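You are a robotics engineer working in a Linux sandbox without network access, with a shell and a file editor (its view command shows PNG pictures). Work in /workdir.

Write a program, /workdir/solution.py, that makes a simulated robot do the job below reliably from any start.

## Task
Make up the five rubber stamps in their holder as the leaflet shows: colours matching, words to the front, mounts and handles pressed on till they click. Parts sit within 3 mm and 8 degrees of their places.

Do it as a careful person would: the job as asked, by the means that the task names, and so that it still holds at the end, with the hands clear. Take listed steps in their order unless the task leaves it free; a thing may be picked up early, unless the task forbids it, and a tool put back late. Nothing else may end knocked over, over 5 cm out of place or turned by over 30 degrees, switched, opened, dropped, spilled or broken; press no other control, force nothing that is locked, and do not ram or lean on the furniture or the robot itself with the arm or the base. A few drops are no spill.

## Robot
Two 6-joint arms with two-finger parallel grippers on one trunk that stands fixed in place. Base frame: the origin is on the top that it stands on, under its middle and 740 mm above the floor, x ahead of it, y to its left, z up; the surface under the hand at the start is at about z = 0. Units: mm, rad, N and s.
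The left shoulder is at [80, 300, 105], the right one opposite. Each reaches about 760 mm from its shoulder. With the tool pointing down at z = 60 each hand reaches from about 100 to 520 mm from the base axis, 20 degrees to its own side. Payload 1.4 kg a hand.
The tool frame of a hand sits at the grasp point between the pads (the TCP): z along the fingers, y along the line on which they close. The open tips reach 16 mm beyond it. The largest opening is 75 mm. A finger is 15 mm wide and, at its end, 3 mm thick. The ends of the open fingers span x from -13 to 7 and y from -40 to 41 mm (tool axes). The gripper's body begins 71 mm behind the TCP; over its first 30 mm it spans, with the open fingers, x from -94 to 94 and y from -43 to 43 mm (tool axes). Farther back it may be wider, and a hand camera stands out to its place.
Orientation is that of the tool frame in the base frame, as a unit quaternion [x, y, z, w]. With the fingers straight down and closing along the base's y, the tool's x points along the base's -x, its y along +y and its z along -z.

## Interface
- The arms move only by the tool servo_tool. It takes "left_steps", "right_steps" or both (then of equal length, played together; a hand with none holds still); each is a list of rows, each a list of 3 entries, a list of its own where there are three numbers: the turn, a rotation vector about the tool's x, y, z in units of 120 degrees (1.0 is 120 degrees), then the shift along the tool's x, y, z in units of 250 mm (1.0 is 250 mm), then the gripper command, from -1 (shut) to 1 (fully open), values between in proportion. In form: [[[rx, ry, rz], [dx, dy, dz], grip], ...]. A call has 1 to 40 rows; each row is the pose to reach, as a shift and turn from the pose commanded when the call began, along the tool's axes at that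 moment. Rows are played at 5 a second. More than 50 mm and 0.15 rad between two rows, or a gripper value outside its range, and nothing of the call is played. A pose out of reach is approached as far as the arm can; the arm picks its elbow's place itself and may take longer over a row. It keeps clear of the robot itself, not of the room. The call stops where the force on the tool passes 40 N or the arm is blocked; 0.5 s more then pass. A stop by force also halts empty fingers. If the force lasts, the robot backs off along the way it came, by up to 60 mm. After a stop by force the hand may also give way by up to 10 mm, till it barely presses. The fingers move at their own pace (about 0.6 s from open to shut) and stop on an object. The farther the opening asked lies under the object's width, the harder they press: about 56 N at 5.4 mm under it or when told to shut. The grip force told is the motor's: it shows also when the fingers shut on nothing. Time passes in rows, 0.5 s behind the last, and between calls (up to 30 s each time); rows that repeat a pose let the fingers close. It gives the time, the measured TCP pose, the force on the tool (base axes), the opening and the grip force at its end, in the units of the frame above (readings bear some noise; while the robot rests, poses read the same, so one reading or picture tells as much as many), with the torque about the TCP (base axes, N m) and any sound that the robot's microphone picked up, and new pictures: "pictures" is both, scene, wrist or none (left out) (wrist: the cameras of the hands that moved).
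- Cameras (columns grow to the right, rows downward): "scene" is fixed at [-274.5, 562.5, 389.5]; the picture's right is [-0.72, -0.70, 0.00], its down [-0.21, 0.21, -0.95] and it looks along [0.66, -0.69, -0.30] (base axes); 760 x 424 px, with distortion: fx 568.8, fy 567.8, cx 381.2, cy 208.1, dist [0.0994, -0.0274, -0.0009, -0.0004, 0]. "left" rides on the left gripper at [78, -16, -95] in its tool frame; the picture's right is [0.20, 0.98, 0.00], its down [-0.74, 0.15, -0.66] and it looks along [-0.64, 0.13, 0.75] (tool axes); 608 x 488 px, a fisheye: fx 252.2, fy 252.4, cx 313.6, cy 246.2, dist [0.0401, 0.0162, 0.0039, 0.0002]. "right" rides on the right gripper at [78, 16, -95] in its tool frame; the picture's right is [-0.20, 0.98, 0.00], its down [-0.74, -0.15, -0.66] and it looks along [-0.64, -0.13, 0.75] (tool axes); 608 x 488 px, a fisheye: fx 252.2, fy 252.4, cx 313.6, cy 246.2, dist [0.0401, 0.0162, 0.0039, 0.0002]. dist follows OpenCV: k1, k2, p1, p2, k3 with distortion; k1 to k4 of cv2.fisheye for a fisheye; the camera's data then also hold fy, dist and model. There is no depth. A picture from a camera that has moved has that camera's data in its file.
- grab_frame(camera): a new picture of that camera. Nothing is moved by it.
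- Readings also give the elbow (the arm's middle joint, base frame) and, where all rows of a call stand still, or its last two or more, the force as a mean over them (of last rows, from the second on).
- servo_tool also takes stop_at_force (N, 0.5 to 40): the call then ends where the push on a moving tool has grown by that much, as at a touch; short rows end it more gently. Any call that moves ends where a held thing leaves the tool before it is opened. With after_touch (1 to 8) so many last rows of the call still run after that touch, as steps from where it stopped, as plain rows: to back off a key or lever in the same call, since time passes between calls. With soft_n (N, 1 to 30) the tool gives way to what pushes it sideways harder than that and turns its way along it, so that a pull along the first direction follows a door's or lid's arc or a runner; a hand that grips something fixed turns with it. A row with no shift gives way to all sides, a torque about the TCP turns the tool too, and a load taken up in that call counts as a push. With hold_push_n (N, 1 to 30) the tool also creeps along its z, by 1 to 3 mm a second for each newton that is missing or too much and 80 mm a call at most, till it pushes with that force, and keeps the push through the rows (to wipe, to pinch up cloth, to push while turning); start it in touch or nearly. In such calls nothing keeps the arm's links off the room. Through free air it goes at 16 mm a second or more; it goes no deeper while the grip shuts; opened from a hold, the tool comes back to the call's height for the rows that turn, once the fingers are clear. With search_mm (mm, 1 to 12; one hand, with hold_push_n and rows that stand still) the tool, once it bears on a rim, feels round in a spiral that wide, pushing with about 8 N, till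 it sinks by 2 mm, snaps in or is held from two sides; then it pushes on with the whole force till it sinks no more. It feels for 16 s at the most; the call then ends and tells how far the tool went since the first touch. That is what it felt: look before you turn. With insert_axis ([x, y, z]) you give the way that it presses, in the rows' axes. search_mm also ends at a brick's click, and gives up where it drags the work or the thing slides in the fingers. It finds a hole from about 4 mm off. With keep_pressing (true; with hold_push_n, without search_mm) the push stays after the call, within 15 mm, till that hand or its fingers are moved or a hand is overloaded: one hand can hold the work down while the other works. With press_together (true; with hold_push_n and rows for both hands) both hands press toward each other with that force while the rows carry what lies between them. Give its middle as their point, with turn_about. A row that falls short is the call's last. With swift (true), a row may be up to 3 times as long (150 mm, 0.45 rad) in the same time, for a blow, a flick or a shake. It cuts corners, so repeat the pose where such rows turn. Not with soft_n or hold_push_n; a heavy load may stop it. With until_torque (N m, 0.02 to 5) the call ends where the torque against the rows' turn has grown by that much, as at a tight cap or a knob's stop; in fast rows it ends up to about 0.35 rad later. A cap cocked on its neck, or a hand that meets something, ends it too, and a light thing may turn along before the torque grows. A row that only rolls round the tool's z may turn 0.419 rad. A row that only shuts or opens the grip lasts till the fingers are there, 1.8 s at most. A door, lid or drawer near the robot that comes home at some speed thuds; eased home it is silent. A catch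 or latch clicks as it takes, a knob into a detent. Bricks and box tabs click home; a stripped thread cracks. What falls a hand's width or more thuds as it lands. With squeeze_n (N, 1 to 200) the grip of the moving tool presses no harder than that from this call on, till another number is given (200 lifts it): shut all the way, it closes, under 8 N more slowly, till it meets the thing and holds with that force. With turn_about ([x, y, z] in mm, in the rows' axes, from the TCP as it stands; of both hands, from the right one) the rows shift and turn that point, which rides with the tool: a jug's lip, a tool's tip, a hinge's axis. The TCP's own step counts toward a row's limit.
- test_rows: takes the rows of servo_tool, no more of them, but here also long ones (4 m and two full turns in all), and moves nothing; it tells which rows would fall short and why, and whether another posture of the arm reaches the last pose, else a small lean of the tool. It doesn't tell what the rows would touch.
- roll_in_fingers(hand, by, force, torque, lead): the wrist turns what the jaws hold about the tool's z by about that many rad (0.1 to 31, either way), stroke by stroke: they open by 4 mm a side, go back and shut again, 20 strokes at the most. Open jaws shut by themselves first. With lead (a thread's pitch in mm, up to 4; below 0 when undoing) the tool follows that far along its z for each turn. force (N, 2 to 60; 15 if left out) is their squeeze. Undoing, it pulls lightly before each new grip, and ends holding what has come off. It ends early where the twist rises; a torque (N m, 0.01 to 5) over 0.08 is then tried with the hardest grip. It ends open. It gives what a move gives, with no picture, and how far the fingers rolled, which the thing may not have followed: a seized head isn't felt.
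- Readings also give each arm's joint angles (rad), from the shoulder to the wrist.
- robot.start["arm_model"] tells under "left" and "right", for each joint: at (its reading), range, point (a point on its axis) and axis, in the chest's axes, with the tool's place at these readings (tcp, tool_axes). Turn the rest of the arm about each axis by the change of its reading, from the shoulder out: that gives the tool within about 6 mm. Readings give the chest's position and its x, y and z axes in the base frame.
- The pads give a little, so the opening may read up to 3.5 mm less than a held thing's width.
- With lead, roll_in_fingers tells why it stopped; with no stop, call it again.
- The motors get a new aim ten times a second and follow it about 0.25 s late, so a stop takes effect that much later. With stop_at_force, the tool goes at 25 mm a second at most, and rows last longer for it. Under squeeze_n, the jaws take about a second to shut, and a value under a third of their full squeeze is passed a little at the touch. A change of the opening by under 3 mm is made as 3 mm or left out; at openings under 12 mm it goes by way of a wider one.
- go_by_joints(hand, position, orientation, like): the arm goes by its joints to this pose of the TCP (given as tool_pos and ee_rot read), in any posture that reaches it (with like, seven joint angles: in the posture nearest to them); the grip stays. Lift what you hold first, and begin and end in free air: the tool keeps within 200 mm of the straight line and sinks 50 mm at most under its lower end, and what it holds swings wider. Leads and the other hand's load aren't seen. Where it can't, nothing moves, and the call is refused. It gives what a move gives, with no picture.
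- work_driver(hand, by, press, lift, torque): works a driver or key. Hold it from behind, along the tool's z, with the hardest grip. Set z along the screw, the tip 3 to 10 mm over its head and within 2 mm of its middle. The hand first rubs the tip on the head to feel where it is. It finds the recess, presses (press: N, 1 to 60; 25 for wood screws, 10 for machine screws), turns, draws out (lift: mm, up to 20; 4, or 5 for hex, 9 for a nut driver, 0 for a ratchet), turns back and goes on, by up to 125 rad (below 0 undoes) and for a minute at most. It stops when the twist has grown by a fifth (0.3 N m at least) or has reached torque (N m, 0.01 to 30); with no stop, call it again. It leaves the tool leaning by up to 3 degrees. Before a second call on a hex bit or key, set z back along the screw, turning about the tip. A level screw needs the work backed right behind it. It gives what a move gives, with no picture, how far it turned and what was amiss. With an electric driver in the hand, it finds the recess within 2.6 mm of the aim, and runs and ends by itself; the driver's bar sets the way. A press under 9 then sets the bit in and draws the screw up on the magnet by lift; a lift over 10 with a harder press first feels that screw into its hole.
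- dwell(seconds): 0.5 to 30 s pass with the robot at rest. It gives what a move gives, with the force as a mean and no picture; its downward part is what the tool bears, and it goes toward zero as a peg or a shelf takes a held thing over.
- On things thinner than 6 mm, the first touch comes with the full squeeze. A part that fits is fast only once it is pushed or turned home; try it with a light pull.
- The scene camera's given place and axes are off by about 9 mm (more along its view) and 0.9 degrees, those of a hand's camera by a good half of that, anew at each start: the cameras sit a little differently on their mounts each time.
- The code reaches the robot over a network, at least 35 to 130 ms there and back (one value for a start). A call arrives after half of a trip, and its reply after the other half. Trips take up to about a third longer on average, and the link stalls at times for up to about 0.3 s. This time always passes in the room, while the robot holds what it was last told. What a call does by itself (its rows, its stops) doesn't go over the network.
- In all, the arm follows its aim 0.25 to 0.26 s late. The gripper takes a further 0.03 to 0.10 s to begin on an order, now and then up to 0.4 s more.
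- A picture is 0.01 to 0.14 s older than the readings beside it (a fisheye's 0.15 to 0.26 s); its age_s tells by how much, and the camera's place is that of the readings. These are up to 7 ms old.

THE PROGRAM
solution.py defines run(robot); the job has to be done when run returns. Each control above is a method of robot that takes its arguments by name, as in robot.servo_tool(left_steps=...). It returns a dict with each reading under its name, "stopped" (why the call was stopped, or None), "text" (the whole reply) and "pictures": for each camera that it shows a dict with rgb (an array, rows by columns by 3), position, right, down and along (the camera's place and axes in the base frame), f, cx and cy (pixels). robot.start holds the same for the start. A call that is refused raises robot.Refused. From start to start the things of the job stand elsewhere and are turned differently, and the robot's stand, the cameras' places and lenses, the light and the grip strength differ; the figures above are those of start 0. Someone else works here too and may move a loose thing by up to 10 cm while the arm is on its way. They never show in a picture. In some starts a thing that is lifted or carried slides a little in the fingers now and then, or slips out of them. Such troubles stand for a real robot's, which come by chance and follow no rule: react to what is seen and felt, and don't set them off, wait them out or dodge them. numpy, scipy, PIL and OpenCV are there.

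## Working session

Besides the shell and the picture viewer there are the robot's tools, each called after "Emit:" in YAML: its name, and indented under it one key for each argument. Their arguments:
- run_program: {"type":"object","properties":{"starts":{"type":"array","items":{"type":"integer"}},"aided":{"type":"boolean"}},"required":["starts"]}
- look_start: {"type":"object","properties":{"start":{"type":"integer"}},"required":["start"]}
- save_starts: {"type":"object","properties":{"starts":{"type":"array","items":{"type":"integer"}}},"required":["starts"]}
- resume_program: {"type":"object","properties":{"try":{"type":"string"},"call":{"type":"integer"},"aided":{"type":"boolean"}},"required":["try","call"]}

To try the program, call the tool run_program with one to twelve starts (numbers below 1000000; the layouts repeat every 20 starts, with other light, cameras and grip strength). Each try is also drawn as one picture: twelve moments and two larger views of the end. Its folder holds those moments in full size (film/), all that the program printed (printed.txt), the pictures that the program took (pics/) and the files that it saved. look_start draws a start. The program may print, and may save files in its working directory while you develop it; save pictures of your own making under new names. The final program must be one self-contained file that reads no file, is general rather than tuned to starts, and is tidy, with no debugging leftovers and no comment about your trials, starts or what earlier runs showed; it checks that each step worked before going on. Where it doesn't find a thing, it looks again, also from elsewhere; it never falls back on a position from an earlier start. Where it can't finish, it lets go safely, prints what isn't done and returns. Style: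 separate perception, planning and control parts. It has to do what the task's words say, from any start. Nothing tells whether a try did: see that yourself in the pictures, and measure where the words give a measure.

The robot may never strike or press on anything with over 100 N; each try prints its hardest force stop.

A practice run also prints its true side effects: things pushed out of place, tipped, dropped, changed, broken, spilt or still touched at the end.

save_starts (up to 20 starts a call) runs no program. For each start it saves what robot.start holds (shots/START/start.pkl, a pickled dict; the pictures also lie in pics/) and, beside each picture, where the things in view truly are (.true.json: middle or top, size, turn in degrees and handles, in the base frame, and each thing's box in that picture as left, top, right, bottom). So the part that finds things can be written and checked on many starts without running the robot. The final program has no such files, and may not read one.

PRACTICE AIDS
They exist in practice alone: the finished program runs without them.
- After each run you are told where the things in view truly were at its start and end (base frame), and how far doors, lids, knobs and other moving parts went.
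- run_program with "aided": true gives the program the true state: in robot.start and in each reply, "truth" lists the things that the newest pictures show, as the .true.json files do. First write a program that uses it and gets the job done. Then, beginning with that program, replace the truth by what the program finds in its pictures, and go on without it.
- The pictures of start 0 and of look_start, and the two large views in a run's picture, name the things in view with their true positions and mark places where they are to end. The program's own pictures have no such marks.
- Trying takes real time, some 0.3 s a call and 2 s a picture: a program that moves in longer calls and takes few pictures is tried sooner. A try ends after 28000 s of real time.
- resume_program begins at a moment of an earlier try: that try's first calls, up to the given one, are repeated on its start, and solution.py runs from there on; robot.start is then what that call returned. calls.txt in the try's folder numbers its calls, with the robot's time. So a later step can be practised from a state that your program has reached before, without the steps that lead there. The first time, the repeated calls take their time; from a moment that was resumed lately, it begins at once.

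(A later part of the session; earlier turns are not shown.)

View /workdir/pics/lay.png

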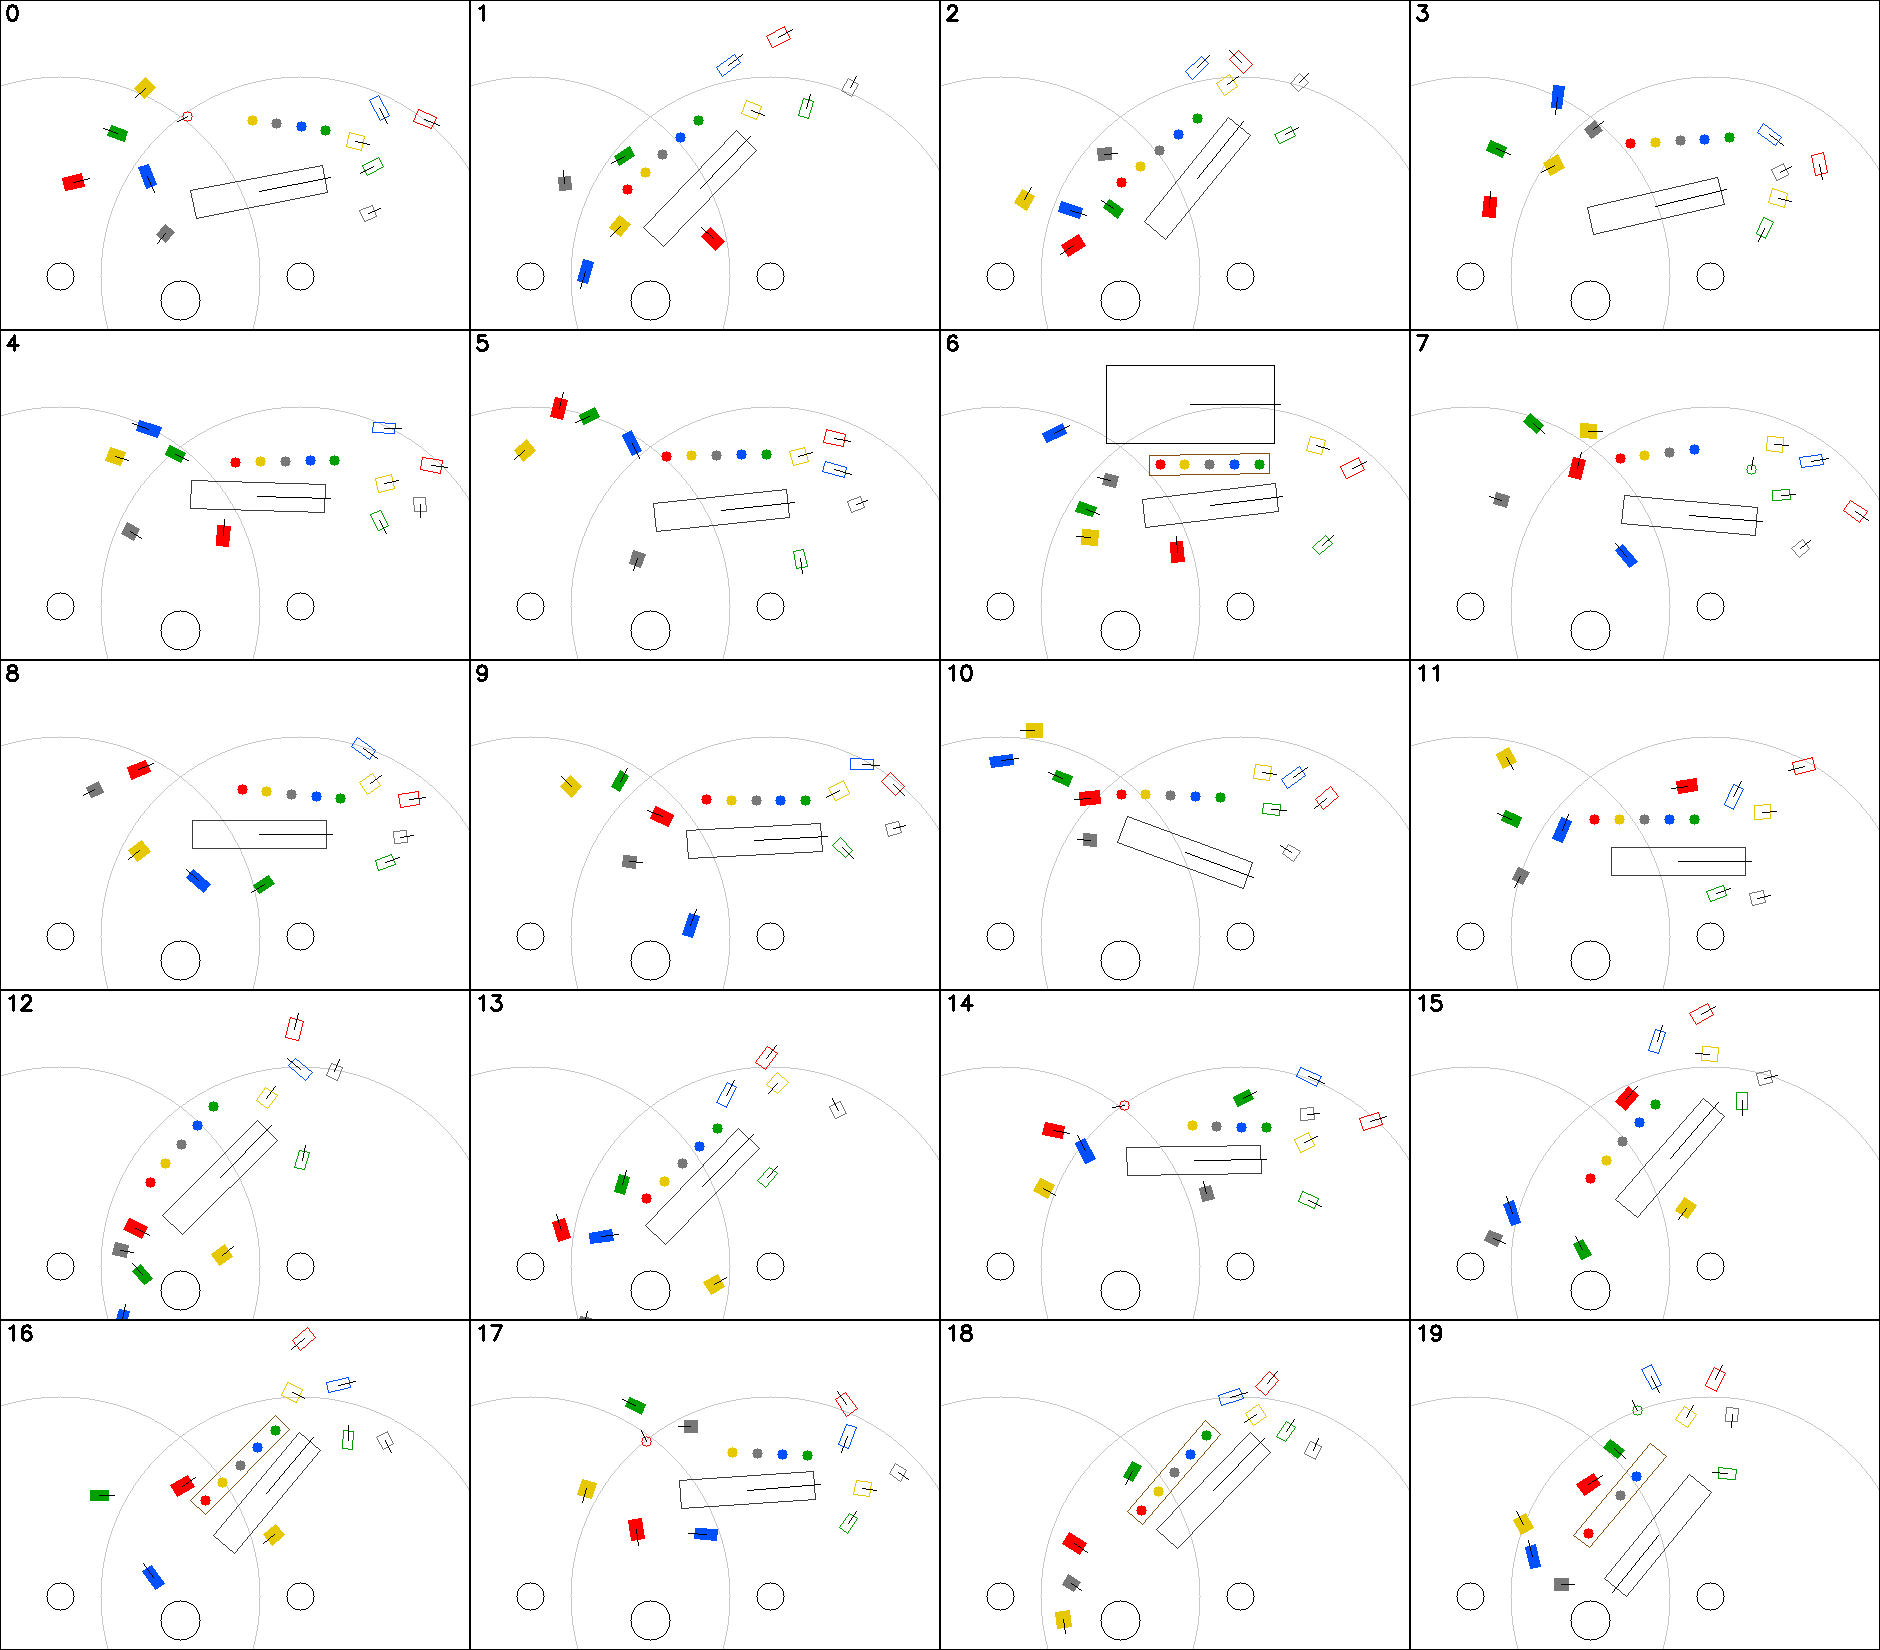

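View /workdir/pics/scenes.png

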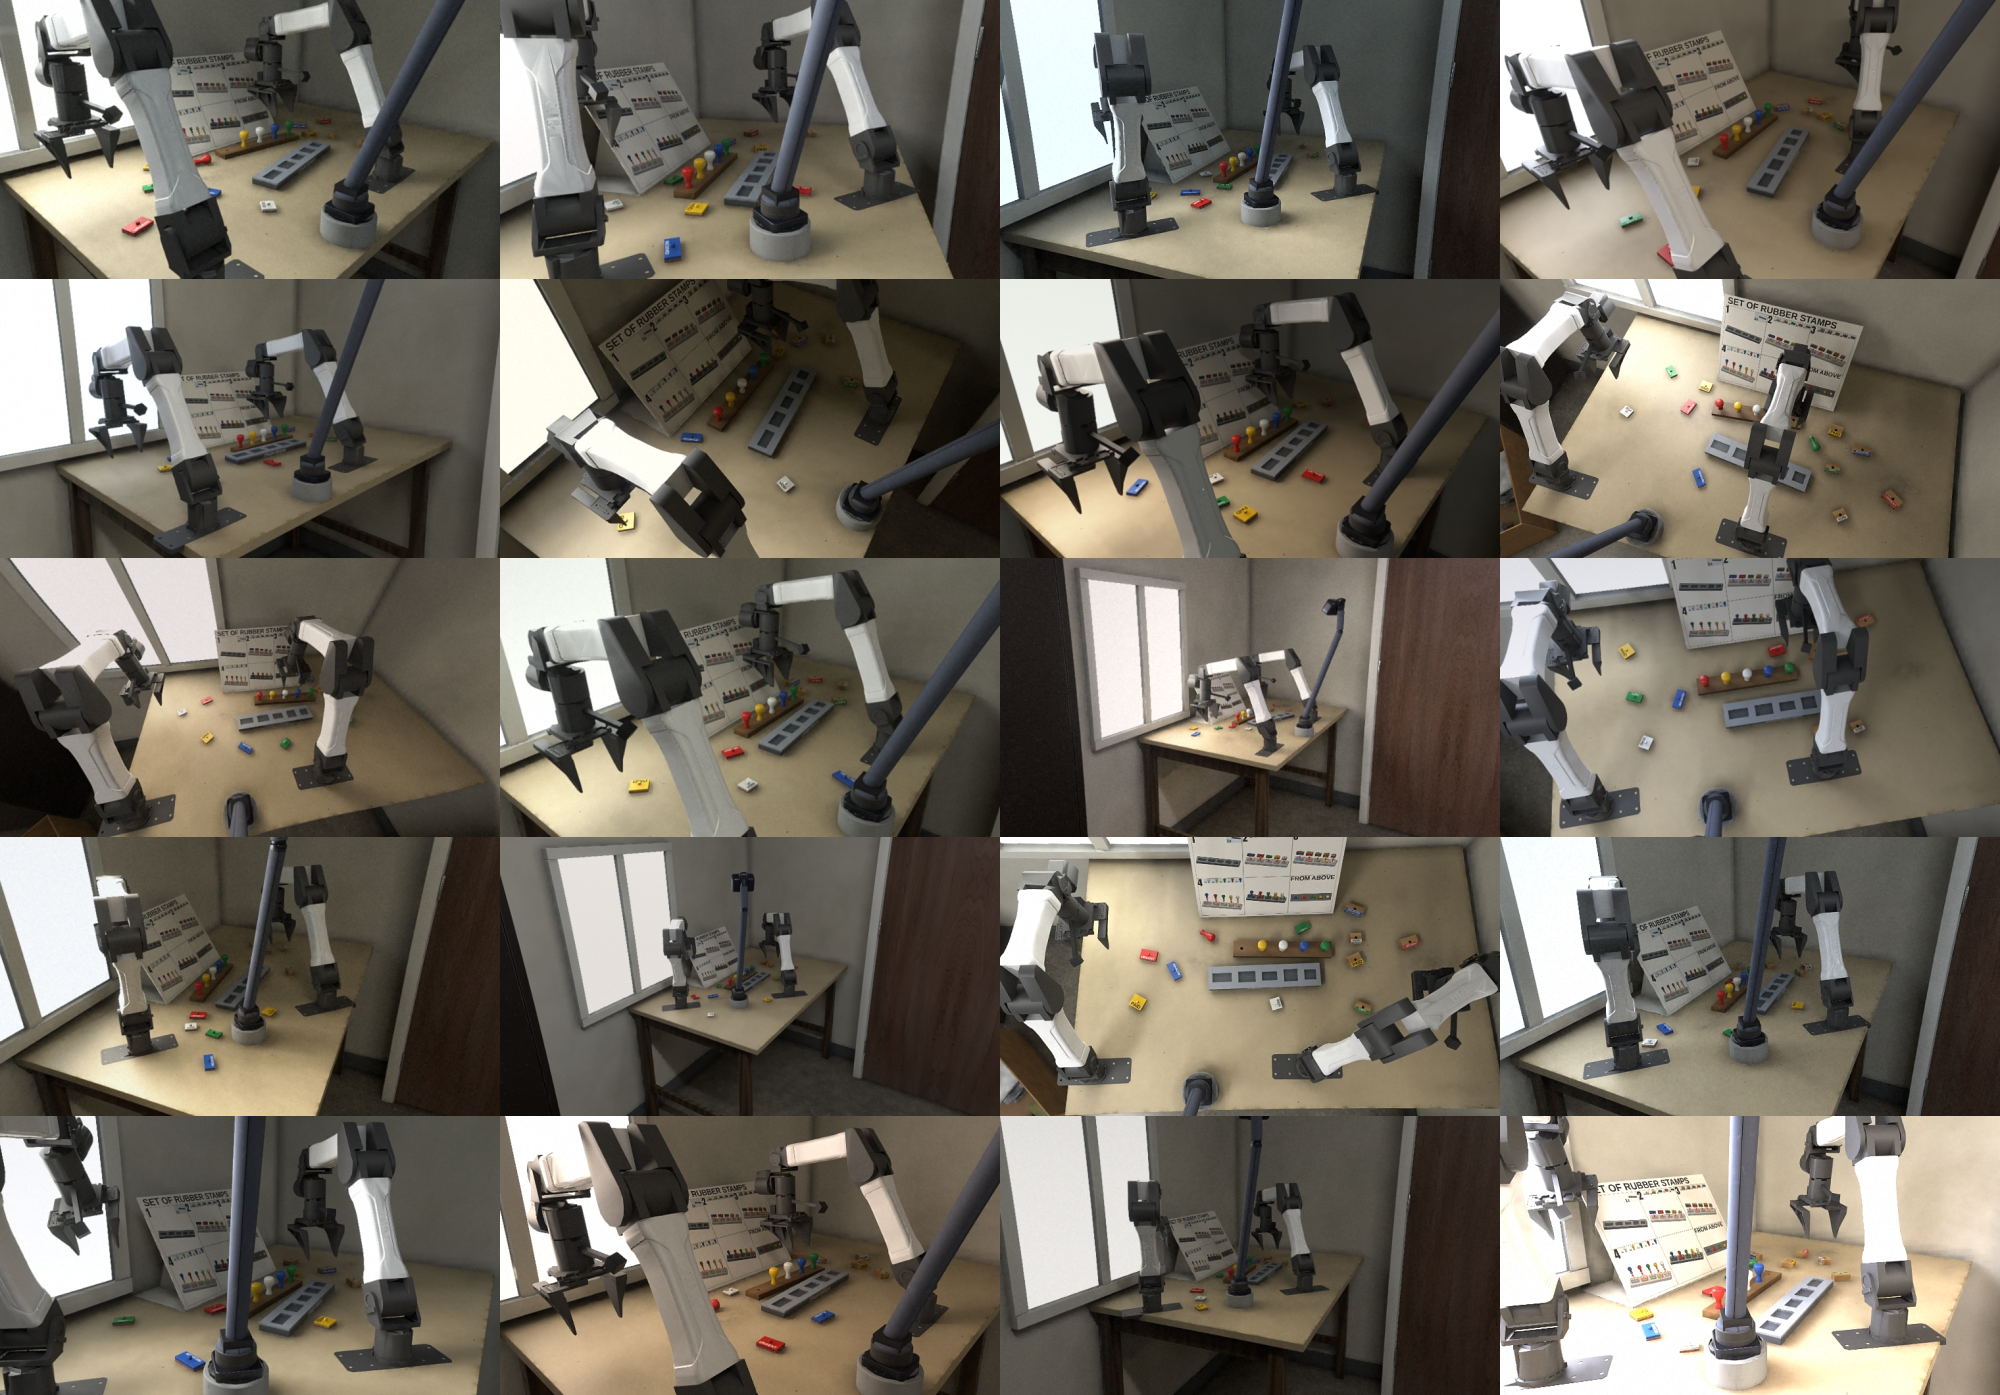

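```bash
mkdir -p /workdir/dev && cd /workdir && cat > dev/am.py <<'E'
import pickle,numpy as np
from scipy.spatial.transform import Rotation as Rot
np.set_printoptions(precision=2,suppress=True,linewidth=200)
def fk(m,q):
    R=np.eye(3);p=np.zeros(3);pts=[];ax=[]
    for i in range(7):
        a=np.array(m['axis'][i]);c=np.array(m['point'][i])
        pts.append(R@c+p);ax.append(R@a)
        if not a.any(): continue
        Ri=Rot.from_rotvec(a/np.linalg.norm(a)*(q[i]-m['at'][i])).as_matrix()
        p=p+R@(c-Ri@c);R=R@Ri
    return R@np.array(m['tool_axes']).T,R@np.array(m['tcp'])+p,np.array(pts),np.array(ax)
for s in (0,3,13):
    st=pickle.load(open(f'shots/{s}/start.pkl','rb'))
    for h in('left','right'):
        m=st['arm_model'][h]
        R,p,pts,ax=fk(m,[0,0,0,np.pi/2,np.pi/2,np.pi/2,0])
        print(s,h,p,R.ravel());print(pts.ravel());print(ax.ravel())
E
python dev/am.py
```

```text
0 left [280.97 299.99  83.72] [-1.  0.  0.  0.  1.  0. -0.  0. -1.]
[ 60.   300.   -40.9   80.   299.93   0.    80.   299.93   0.    79.92 300.   264.02 324.95 299.97 324.05 364.44 300.02 250.03 324.94 300.01 214.73]
[ 0.  0. -1.  0.  1.  0.  0.  0.  0.  0.  1. -0.  0.  1. -0.  1. -0.  0. -0. -0.  1.]
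0 right [ 280.96 -300.02   83.7 ] [-1. -0. -0. -0.  1.  0.  0.  0. -1.]
[  60.   -300.    -40.9    80.   -300.02    0.     80.   -300.02    0.     79.94 -299.93  264.04  324.98 -299.92  324.07  364.46 -299.94  249.99  324.96 -300.    214.7 ]
[ 0.  0.  1. -0.  1.  0.  0.  0.  0. -0.  1.  0. -0.  1.  0. -1. -0.  0. -0.  0. -1.]
3 left [281.02 300.02  83.77] [-1. -0.  0. -0.  1.  0. -0. -0. -1.]
[ 60.   300.   -40.9   80.   299.93   0.    80.   299.93   0.    80.02 299.99 264.01 324.95 299.96 324.05 364.47 300.02 250.09 324.93 300.06 214.73]
[ 0.  0. -1. -0.  1.  0.  0.  0.  0. -0.  1. -0. -0.  1. -0.  1.  0.  0. -0. -0.  1.]
3 right [ 281.04 -300.01   83.75] [-1. -0.  0. -0.  1.  0.  0.  0. -1.]
[  60.   -300.    -40.9    79.99 -300.02    0.     79.99 -300.02    0.     79.96 -299.93  263.99  325.02 -299.96  324.08  364.45 -299.96  250.06  324.97 -300.02  214.77]
[ 0.  0.  1.  0.  1.  0.  0.  0.  0.  0.  1. -0.  0.  1. -0. -1. -0. -0.  0.  0. -1.]
13 left [281.02 299.99  83.76] [-1. -0.  0.  0.  1. -0. -0.  0. -1.]
[ 60.   300.   -40.9   80.01 300.02   0.    80.01 300.02   0.    80.   299.98 264.03 325.06 300.04 324.04 364.52 300.03 250.05 325.   300.02 214.77]
[ 0.  0. -1. -0.  1.  0.  0.  0.  0. -0.  1. -0. -0.  1. -0.  1.  0.  0. -0.  0.  1.]
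13 right [ 280.94 -299.99   83.74] [-1. -0. -0. -0.  1.  0.  0.  0. -1.]
[  60.   -300.    -40.9    80.   -299.93    0.     80.   -299.93    0.     80.01 -299.97  264.08  325.   -299.95  324.01  364.53 -299.98  250.01  324.99 -299.99  214.74]
[ 0.  0.  1. -0.  1.  0.  0.  0.  0. -0.  1. -0. -0.  1. -0. -1. -0.  0. -0.  0. -1.]
```

```bash
cd /workdir && cat > dev/base.py <<'E'
import numpy as np, cv2, pickle, os
from scipy.spatial.transform import Rotation as Rot
np.set_printoptions(precision=2,suppress=True,linewidth=200)
def rx(a): return Rot.from_rotvec([a,0,0]).as_matrix()
def ry(a): return Rot.from_rotvec([0,a,0]).as_matrix()
def rz(a): return Rot.from_rotvec([0,0,a]).as_matrix()
def T(R,p):
    M=np.eye(4);M[:3,:3]=R;M[:3,3]=p;return M
inv=np.linalg.inv
DOWN=np.diag([-1.,1,-1])
BASE={'left':np.array([60.,300]),'right':np.array([60.,-300])}
LO=np.array([-2.58,-1.535,0.035,-1.535,0.035,-2.059]);HI=np.array([2.58,2.059,3.054,1.535,3.106,2.059])
def ik(h,M):
    R=M[:3,:3];w=M[:3,3]-R@np.array([44,0,166.3])
    d=w[:2]-BASE[h];q1=np.arctan2(d[1],d[0]);r=np.hypot(*d)-20;z=w[2]-105
    A=rz(-q1)@R@DOWN
    p,a,b=Rot.from_matrix(A).as_euler('YXZ')
    r+=74*np.sin(p);z+=74*np.cos(p)
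    L1,L2=264,np.hypot(245,60);D=np.hypot(r,z)
    if D>L1+L2 or D<20: return None
    e1=np.arctan2(z,r)+np.arccos((L1**2+D*D-L2**2)/(2*L1*D))
    e2=np.arctan2(z-L1*np.sin(e1),r-L1*np.cos(e1))
    q2=np.pi/2-e1;f=np.arctan2(60,245)-e2
    return np.array([q1,q2,f-q2+np.pi/2,p-f+np.pi/2,np.pi/2-a,-b])
def ok(h,M,m=0.03):
    q=ik(h,M);return q is not None and (q>LO+m).all() and (q<HI-m).all()
def pose(p,yaw=0,lean=0):
    return T(rz(np.radians(yaw))@ry(-np.radians(lean))@DOWN,p)
class Arm:
    def __init__(s,robot,h):
        s.r=robot;s.h=h;s.last=robot.start;s.cmd=s.meas();s.grip=1.;s.log=[]
    def meas(s): return T(Rot.from_quat(s.last[s.h+'_ee_rot']).as_matrix(),s.last[s.h+'_tool_pos'])
    def go(s,M,grip=None,step=40,hold=0,**k):
        D=inv(s.cmd)@M;rv=Rot.from_matrix(D[:3,:3]).as_rotvec();t=D[:3,3]
        n=int(max(1,np.ceil(np.linalg.norm(t)/step),np.ceil(np.linalg.norm(rv)/0.14)))
        if grip is not None: s.grip=grip
        rows=[[list(map(float,rv*f/np.radians(120))),list(map(float,t*f/250)),float(s.grip)] for f in list(np.arange(1,n+1)/n)+[1]*hold]
        s.last=s.r.servo_tool(**{s.h+'_steps':rows},**k)
        s.cmd=M.copy()
        E=inv(M)@s.meas()
        print(s.h,'t',s.last['time'],'goal',M[:3,3],'err',s.meas()[:3,3]-M[:3,3],np.degrees(Rot.from_matrix(E[:3,:3]).as_rotvec()),'F',s.last[s.h+'_ft_force'],'w',s.last[s.h+'_gripper_width'],s.last['stopped'])
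        return s.last
    def shot(s,tag=''):
        r=s.r.grab_frame(camera=s.h);s.log.append((tag,s.cmd.copy(),r));return r
E
cat dev/base.py > solution.py; cat >> solution.py <<'E'
def run(robot):
    print(os.getcwd(),os.listdir('.'),os.path.exists('/workdir/dev/base.py'),os.cpu_count())
    a=Arm(robot,'right')
    a.go(pose([330,-297,130],0,10),hold=1)
    print(a.last['text'])
    for p,y,l in [([400,-280,230],0,25),([420,-130,230],0,25),([480,-280,280],0,25),([480,-130,280],0,25),([430,-200,140],0,15),([330,-200,100],0,0),([340,-200,60],11,0),([330,-280,60],11,0),([330,-120,60],11,0),([340,-470,80],0,0),([340,-470,40],0,0)]:
        M=pose(p,y,l);print(ik('right',M),ok('right',M))
        a.go(M,hold=1);r=a.shot();print(r['right_joint angles'])
    print(r['text'],r.keys())
    b=Arm(robot,'left')
    for p,y,l in [([330,266,100],0,0),([300,266,50],0,0),([320,81,100],-40,0),([315,75,50],-40,0)]:
        M=pose(p,y,l);print(ik('left',M),ok('left',M))
        b.go(M,hold=1);r=b.shot();print(r['left_joint angles'])
    pickle.dump((a.log,b.log),open('log.pkl','wb'))
E
```

```text
(no output)
```

Emit:
run_program:
  starts: [0]
  aided: true

```text
start 0: the program crashed; ended at 3 s after 3 calls; force stops 0; side effects: none; picture: runs/003_start0/film.png
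truly, at the start (base frame, mm): stamp holder middle [271.0, -198.0, 10.0], turned -79.0 degrees; blue stamp die middle [309.0, 81.0, 8.0], turned -158.0 degrees; red stamp die middle [294.0, 266.0, 8.0], turned -77.0 degrees; green stamp die middle [417.0, 156.0, 8.0], turned 70.0 degrees; yellow stamp die middle [530.0, 87.0, 8.0], turned 134.0 degrees; white stamp die middle [166.0, 36.0, 8.0], turned 140.0 degrees; received stamp mount middle [480.0, -498.0, 9.0], turned -151.0 degrees; blue stamp handle middle [434.0, -303.0, 35.0], turned -98.0 degrees; urgent stamp mount middle [452.0, -612.0, 9.0], turned -113.0 degrees; red stamp handle middle [458.0, -19.0, 11.0], turned 113.0 degrees; copy stamp mount middle [334.0, -483.0, 9.0], turned 118.0 degrees; green stamp handle middle [425.0, -364.0, 35.0], turned -98.0 degrees; paid stamp mount middle [396.0, -439.0, 9.0], turned -102.0 degrees; yellow stamp handle middle [450.0, -180.0, 35.0], turned -98.0 degrees; void stamp mount middle [216.0, -471.0, 9.0], turned -68.0 degrees; white stamp handle middle [442.0, -241.0, 35.0], turned -98.0 degrees
truly, at the end (base frame, mm): stamp holder middle [271.0, -198.0, 10.0], turned -79.0 degrees; blue stamp die middle [309.0, 81.0, 8.0], turned -158.0 degrees; red stamp die middle [294.0, 266.0, 8.0], turned -77.0 degrees; green stamp die middle [417.0, 156.0, 8.0], turned 70.0 degrees; yellow stamp die middle [530.0, 87.0, 8.0], turned 134.0 degrees; white stamp die middle [166.0, 36.0, 8.0], turned 140.0 degrees; received stamp mount middle [480.0, -498.0, 9.0], turned -151.0 degrees; blue stamp handle middle [434.0, -303.0, 35.0], turned -98.0 degrees; urgent stamp mount middle [452.0, -612.0, 9.0], turned -113.0 degrees; red stamp handle middle [458.0, -19.0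, 11.0], turned 113.0 degrees; copy stamp mount middle [334.0, -483.0, 9.0], turned 118.0 degrees; green stamp handle middle [425.0, -364.0, 35.0], turned -98.0 degrees; paid stamp mount middle [396.0, -439.0, 9.0], turned -102.0 degrees; yellow stamp handle middle [450.0, -180.0, 35.0], turned -98.0 degrees; void stamp mount middle [216.0, -471.0, 9.0], turned -68.0 degrees; white stamp handle middle [442.0, -241.0, 35.0], turned -98.0 degrees
/workdir/runs/003_start0 ['.link', 'solution.py', 'printed.txt', 'pics'] True 2
right t 1.1 goal [ 330. -297.  130.] err [1.  0.  2.5] [-0.12 -0.1  -0.1 ] F [1.0, 0.2, 0.8] w 74.9 None
time: 1.1
left_tool_pos: [398.0, 296.3, 109.6]
left_ee_rot: [0.0, 1.0, -0.002, -0.01]
left_ft_force: [-0.1, -0.5, 0.1]
left_wrist_torque: [0.03, 0.01, 0.01]
left_gripper_width: 74.9
left_grip_force: 0.0
left_joint angles: [0.007, 0.449, 0.0, 1.339, 1.375, 1.567, 0.009]
left_elbow: [194.9, 298.9, 343.0]
right_tool_pos: [331.0, -297.0, 132.5]
right_ee_rot: [-0.001, 0.996, 0.001, 0.088]
right_ft_force: [1.0, 0.2, 0.8]
right_wrist_torque: [0.03, 0.04, -0.01]
right_gripper_width: 74.9
right_grip_force: 0.0
right_joint angles: [0.009, 0.002, 0.0, 1.778, 1.185, 1.569, 0.007]
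right_elbow: [80.0, -300.0, 368.9]
right joints allow a turn about the tool's z of: [2.094, -2.094]
chest position: [0.0, 0.3, 105.2]
chest axes: [[1.0, 0.0, 0.0], [0.0, 1.0, 0.0], [0.0, 0.0, 1.0]]
[0.06 0.1  1.31 1.3  1.6  0.06] True
right t 2.7 goal [ 400. -280.  230.] err [-0.7 -1.6  0.5] [-0.09 -0.07  0.14] F [-0.1, 0.4, -0.2] w 74.9 None
Traceback (most recent call last):
  File "solution.py", line 52, in run
    a.go(M,hold=1);r=a.shot();print(r['right_joint angles'])
                                    ~^^^^^^^^^^^^^^^^^^^^^^
KeyError: 'right_joint angles'
```

```bash
cd /workdir && sed -i "s/print(r\['right_joint angles'\])/print(a.last['right_joint angles'])/; s/print(r\['left_joint angles'\])/print(b.last['left_joint angles'])/" solution.py; sed -i "s/s.log.append((tag,s.cmd.copy(),r))/s.log.append((tag,s.cmd.copy(),r,s.last))/" solution.py dev/base.py
```

```text
(no output)
```

Emit:
run_program:
  starts: [0]
  aided: true

```text
start 0: the program ran to its end; ended at 23 s after 31 calls; force stops 0; side effects: rs mount copy is still touched; picture: runs/004_start0/film.png
truly, at the start (base frame, mm): stamp holder middle [271.0, -198.0, 10.0], turned -79.0 degrees; blue stamp die middle [309.0, 81.0, 8.0], turned -158.0 degrees; red stamp die middle [294.0, 266.0, 8.0], turned -77.0 degrees; green stamp die middle [417.0, 156.0, 8.0], turned 70.0 degrees; yellow stamp die middle [530.0, 87.0, 8.0], turned 134.0 degrees; white stamp die middle [166.0, 36.0, 8.0], turned 140.0 degrees; received stamp mount middle [480.0, -498.0, 9.0], turned -151.0 degrees; blue stamp handle middle [434.0, -303.0, 35.0], turned -98.0 degrees; urgent stamp mount middle [452.0, -612.0, 9.0], turned -113.0 degrees; red stamp handle middle [458.0, -19.0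, 11.0], turned 113.0 degrees; copy stamp mount middle [334.0, -483.0, 9.0], turned 118.0 degrees; green stamp handle middle [425.0, -364.0, 35.0], turned -98.0 degrees; paid stamp mount middle [396.0, -439.0, 9.0], turned -102.0 degrees; yellow stamp handle middle [450.0, -180.0, 35.0], turned -98.0 degrees; void stamp mount middle [216.0, -471.0, 9.0], turned -68.0 degrees; white stamp handle middle [442.0, -241.0, 35.0], turned -98.0 degrees
truly, at the end (base frame, mm): stamp holder middle [271.0, -198.0, 10.0], turned -79.0 degrees; blue stamp die middle [309.0, 81.0, 8.0], turned -158.0 degrees; red stamp die middle [294.0, 266.0, 8.0], turned -77.0 degrees; green stamp die middle [417.0, 156.0, 8.0], turned 70.0 degrees; yellow stamp die middle [530.0, 87.0, 8.0], turned 134.0 degrees; white stamp die middle [166.0, 36.0, 8.0], turned 140.0 degrees; received stamp mount middle [480.0, -498.0, 9.0], turned -151.0 degrees; blue stamp handle middle [434.0, -303.0, 35.0], turned -98.0 degrees; urgent stamp mount middle [452.0, -612.0, 9.0], turned -113.0 degrees; red stamp handle middle [458.0, -19.0, 11.0], turned 113.0 degrees; copy stamp mount middle [336.0, -482.0, 9.0], turned 118.0 degrees; green stamp handle middle [425.0, -364.0, 35.0], turned -98.0 degrees; paid stamp mount middle [396.0, -439.0, 9.0], turned -102.0 degrees; yellow stamp handle middle [450.0, -180.0, 35.0], turned -98.0 degrees; void stamp mount middle [216.0, -471.0, 9.0], turned -68.0 degrees; white stamp handle middle [442.0, -241.0, 35.0], turned -98.0 degrees
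 F [-3.5, -0.2, -3.9] w 74.9 None
[0.243, 0.459, 0.0, 0.716, 1.532, 1.677, 0.222]
None False
right t 6.3 goal [ 480. -130.  280.] err [-28.7 -62.8 -26. ] [-0.22 -0.65  0.05] F [4.9, 1.5, 4.4] w 74.9 None
[0.29, 0.476, 0.0, 0.696, 1.538, 1.691, 0.262]
[0.26 0.36 1.32 1.2  1.64 0.26] True
right t 8.1 goal [ 430. -200.  140.] err [-27.2 -63.1 -30.3] [ 0.36 -0.74  0.07] F [3.1, -0.6, 1.4] w 74.9 None
[0.112, 0.192, 0.0, 1.662, 1.016, 1.607, 0.108]
[0.31 0.22 1.68 1.24 1.57 0.31] True
right t 9.7 goal [ 330. -200.  100.] err [-27.  -65.3 -29.8] [ 0.11 -0.57 -0.11] F [4.1, 1.0, 0.4] w 74.9 None
[0.122, 0.08, 0.0, 1.96, 1.091, 1.574, 0.12]
[0.32 0.29 1.75 1.1  1.57 0.13] True
right t 10.8 goal [ 340. -200.   60.] err [-28.3 -64.5 -23.3] [-0.02 -1.04  0.56] F [-1.7, -1.3, 4.1] w 74.9 None
[0.145, 0.143, 0.0, 2.026, 0.955, 1.569, -0.035]
[ 0.09  0.19  1.87  1.07  1.57 -0.1 ] True
right t 12.2 goal [ 330. -280.   60.] err [-20.6 -58.4 -23.8] [-1.01 -2.63  0.32] F [2.0, 0.1, 3.5] w 74.9 None
[-0.12, 0.11, 0.0, 2.061, 0.932, 1.541, -0.305]
[0.54 0.38 1.63 1.13 1.57 0.35] True
right t 13.8 goal [ 330. -120.   60.] err [-28.  -70.6 -20.7] [ 2.72 -0.77 -0.59] F [0.4, -0.9, 1.2] w 74.9 None
[0.419, 0.19, 0.0, 1.96, 0.988, 1.62, 0.216]
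[-0.48  0.37  1.56  1.21  1.57 -0.48] True
right t 16.4 goal [ 340. -470.   80.] err [-26.6 -62.9 -26.3] [ 0.23 -0.69  0.23] F [-3.6, 2.4, -1.2] w 74.9 None
[-0.667, 0.422, 0.0, 1.593, 1.115, 1.566, -0.663]
[-0.48  0.4   1.68  1.06  1.57 -0.48] True
right t 17.4 goal [ 340. -470.   40.] err [-25.7 -64.2 -12.9] [ 0.57 -1.15  0.11] F [0.6, -1.5, 6.4] w 74.9 None
[-0.667, 0.443, 0.0, 1.67, 1.005, 1.567, -0.667]
taken dict_keys(['stopped', 'text', 'taken', 'truth', 'pictures'])
[-0.11  0.17  1.74  1.23  1.57 -0.11] True
left t 18.6 goal [330. 266. 100.] err [-0.6  1.6  0.8] [ 0.11  0.34 -0.11] F [1.2, 0.3, 0.3] w 74.9 None
[0.101, 0.173, 0.0, 1.735, 1.241, 1.567, 0.103]
[-0.12  0.1   2.02  1.02  1.57 -0.12] True
left t 19.8 goal [300. 266.  50.] err [0.3 0.5 0. ] [ 0.23  0.34 -0.11] F [1.1, 0.7, 0.3] w 74.9 None
[0.115, 0.103, 0.0, 2.019, 1.023, 1.567, 0.117]
[-0.7   0.44  1.39  1.32  1.57 -0.  ] True
left t 21.6 goal [320.  81. 100.] err [-0.4  1.1 -1. ] [ 0.18 -0.19 -0.23] F [-1.5, 1.2, -1.0] w 74.9 None
[0.696, 0.429, 0.0, 1.403, 1.306, 1.567, 0.002]
[-0.72  0.46  1.56  1.13  1.57 -0.02] True
left t 22.8 goal [315.  75.  50.] err [-1.2  1.3  0.9] [ 0.22 -0.08  0.13] F [0.4, 0.2, 0.5] w 74.9 None
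[0.717, 0.45, 0.0, 1.567, 1.122, 1.567, 0.019]
```

```bash
cd /workdir; ls runs/*/ runs/004_start0/pics
```

```text
runs/002_start1/:
pics

runs/003_start0/:
calls.txt
film
film.png
pics
printed.txt
solution.py

runs/004_start0/:
calls.txt
film
film.png
log.pkl
pics
printed.txt
solution.py

runs/004_start0/pics:
000_left.json
000_left.png
000_right.json
000_right.png
000_scene.json
000_scene.png
003_right.json
003_right.png
005_right.json
005_right.png
008_right.json
008_right.png
010_right.json
010_right.png
012_right.json
012_right.png
014_right.json
014_right.png
017_right.json
017_right.png
019_right.json
019_right.png
021_right.json
021_right.png
024_right.json
024_right.png
026_right.json
026_right.png
028_left.json
028_left.png
030_left.json
030_left.png
033_left.json
033_left.png
035_left.json
035_left.png
```

```bash
cd /workdir; cat > dev/mont.py <<'E'
import sys,cv2,numpy as np
def mont(fs,out,cols=2,scale=1.0,crop=None,gain=True,flip=True):
    t=[]
    for f in fs:
        im=cv2.imread(f) if isinstance(f,str) else f
        if crop: im=im[crop[1]:crop[3],crop[0]:crop[2]]
        if gain:
            g=min(4,200/max(1,np.percentile(im,90))); im=np.clip(im*max(g,1.),0,255).astype(np.uint8)
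        if flip: im=im[::-1,::-1]
        im=cv2.resize(im,None,fx=scale,fy=scale,interpolation=cv2.INTER_CUBIC if scale>1 else cv2.INTER_AREA)
        if isinstance(f,str): cv2.putText(im,f.split('/')[-1][:-4],(5,15),0,0.5,(255,0,255),1)
        t.append(im)
    while len(t)%cols: t.append(t[0]*0)
    cv2.imwrite(out,np.vstack([np.hstack(t[i:i+cols]) for i in range(0,len(t),cols)]))
if __name__=='__main__':
    mont(sys.argv[4:],sys.argv[1],int(sys.argv[2]),float(sys.argv[3]))
E
P=runs/004_start0/pics; python dev/mont.py pics/a.png 2 1.5 $P/003_right.png $P/005_right.png $P/008_right.png $P/010_right.png;  python dev/mont.py pics/b.png 2 1.5 $P/017_right.png $P/021_right.png $P/030_left.png $P/035_left.png; head -c 1500 runs/004_start0/printed.txt | tail -c 700; grep -n -i -e reach -e short runs/004_start0/*.txt | head
```

```text
nts allow a turn about the tool's z of: [2.094, -2.094]
chest position: [0.0, 0.3, 105.2]
chest axes: [[1.0, 0.0, 0.0], [0.0, 1.0, 0.0], [0.0, 0.0, 1.0]]
[0.06 0.1  1.31 1.3  1.6  0.06] True
right t 2.7 goal [ 400. -280.  230.] err [-0.8 -0.9  0.5] [-0.3  -0.07 -0.29] F [-1.3, -0.2, -1.6] w 74.9 None
[0.059, 0.098, 0.0, 1.309, 1.299, 1.592, 0.049]
[0.48 0.39 0.94 1.43 1.77 0.44] True
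right t 4.3 goal [ 420. -130.  230.] err [-1.7  1.4  0.7] [-0.41 -0.07 -0.26] F [-1.1, -1.4, -1.1] w 74.9 None
[0.48, 0.379, 0.0, 0.944, 1.421, 1.761, 0.435]
None False
right t 5.5 goal [ 480. -280.  280.] err [-28.   68.8 -24.8] [ 0.14 -0.65  0.09] F [-3.5, -0.2, -3.9] w 74.9 None
[0.243, 0.459, 0.0, 0.716, 1.5
```

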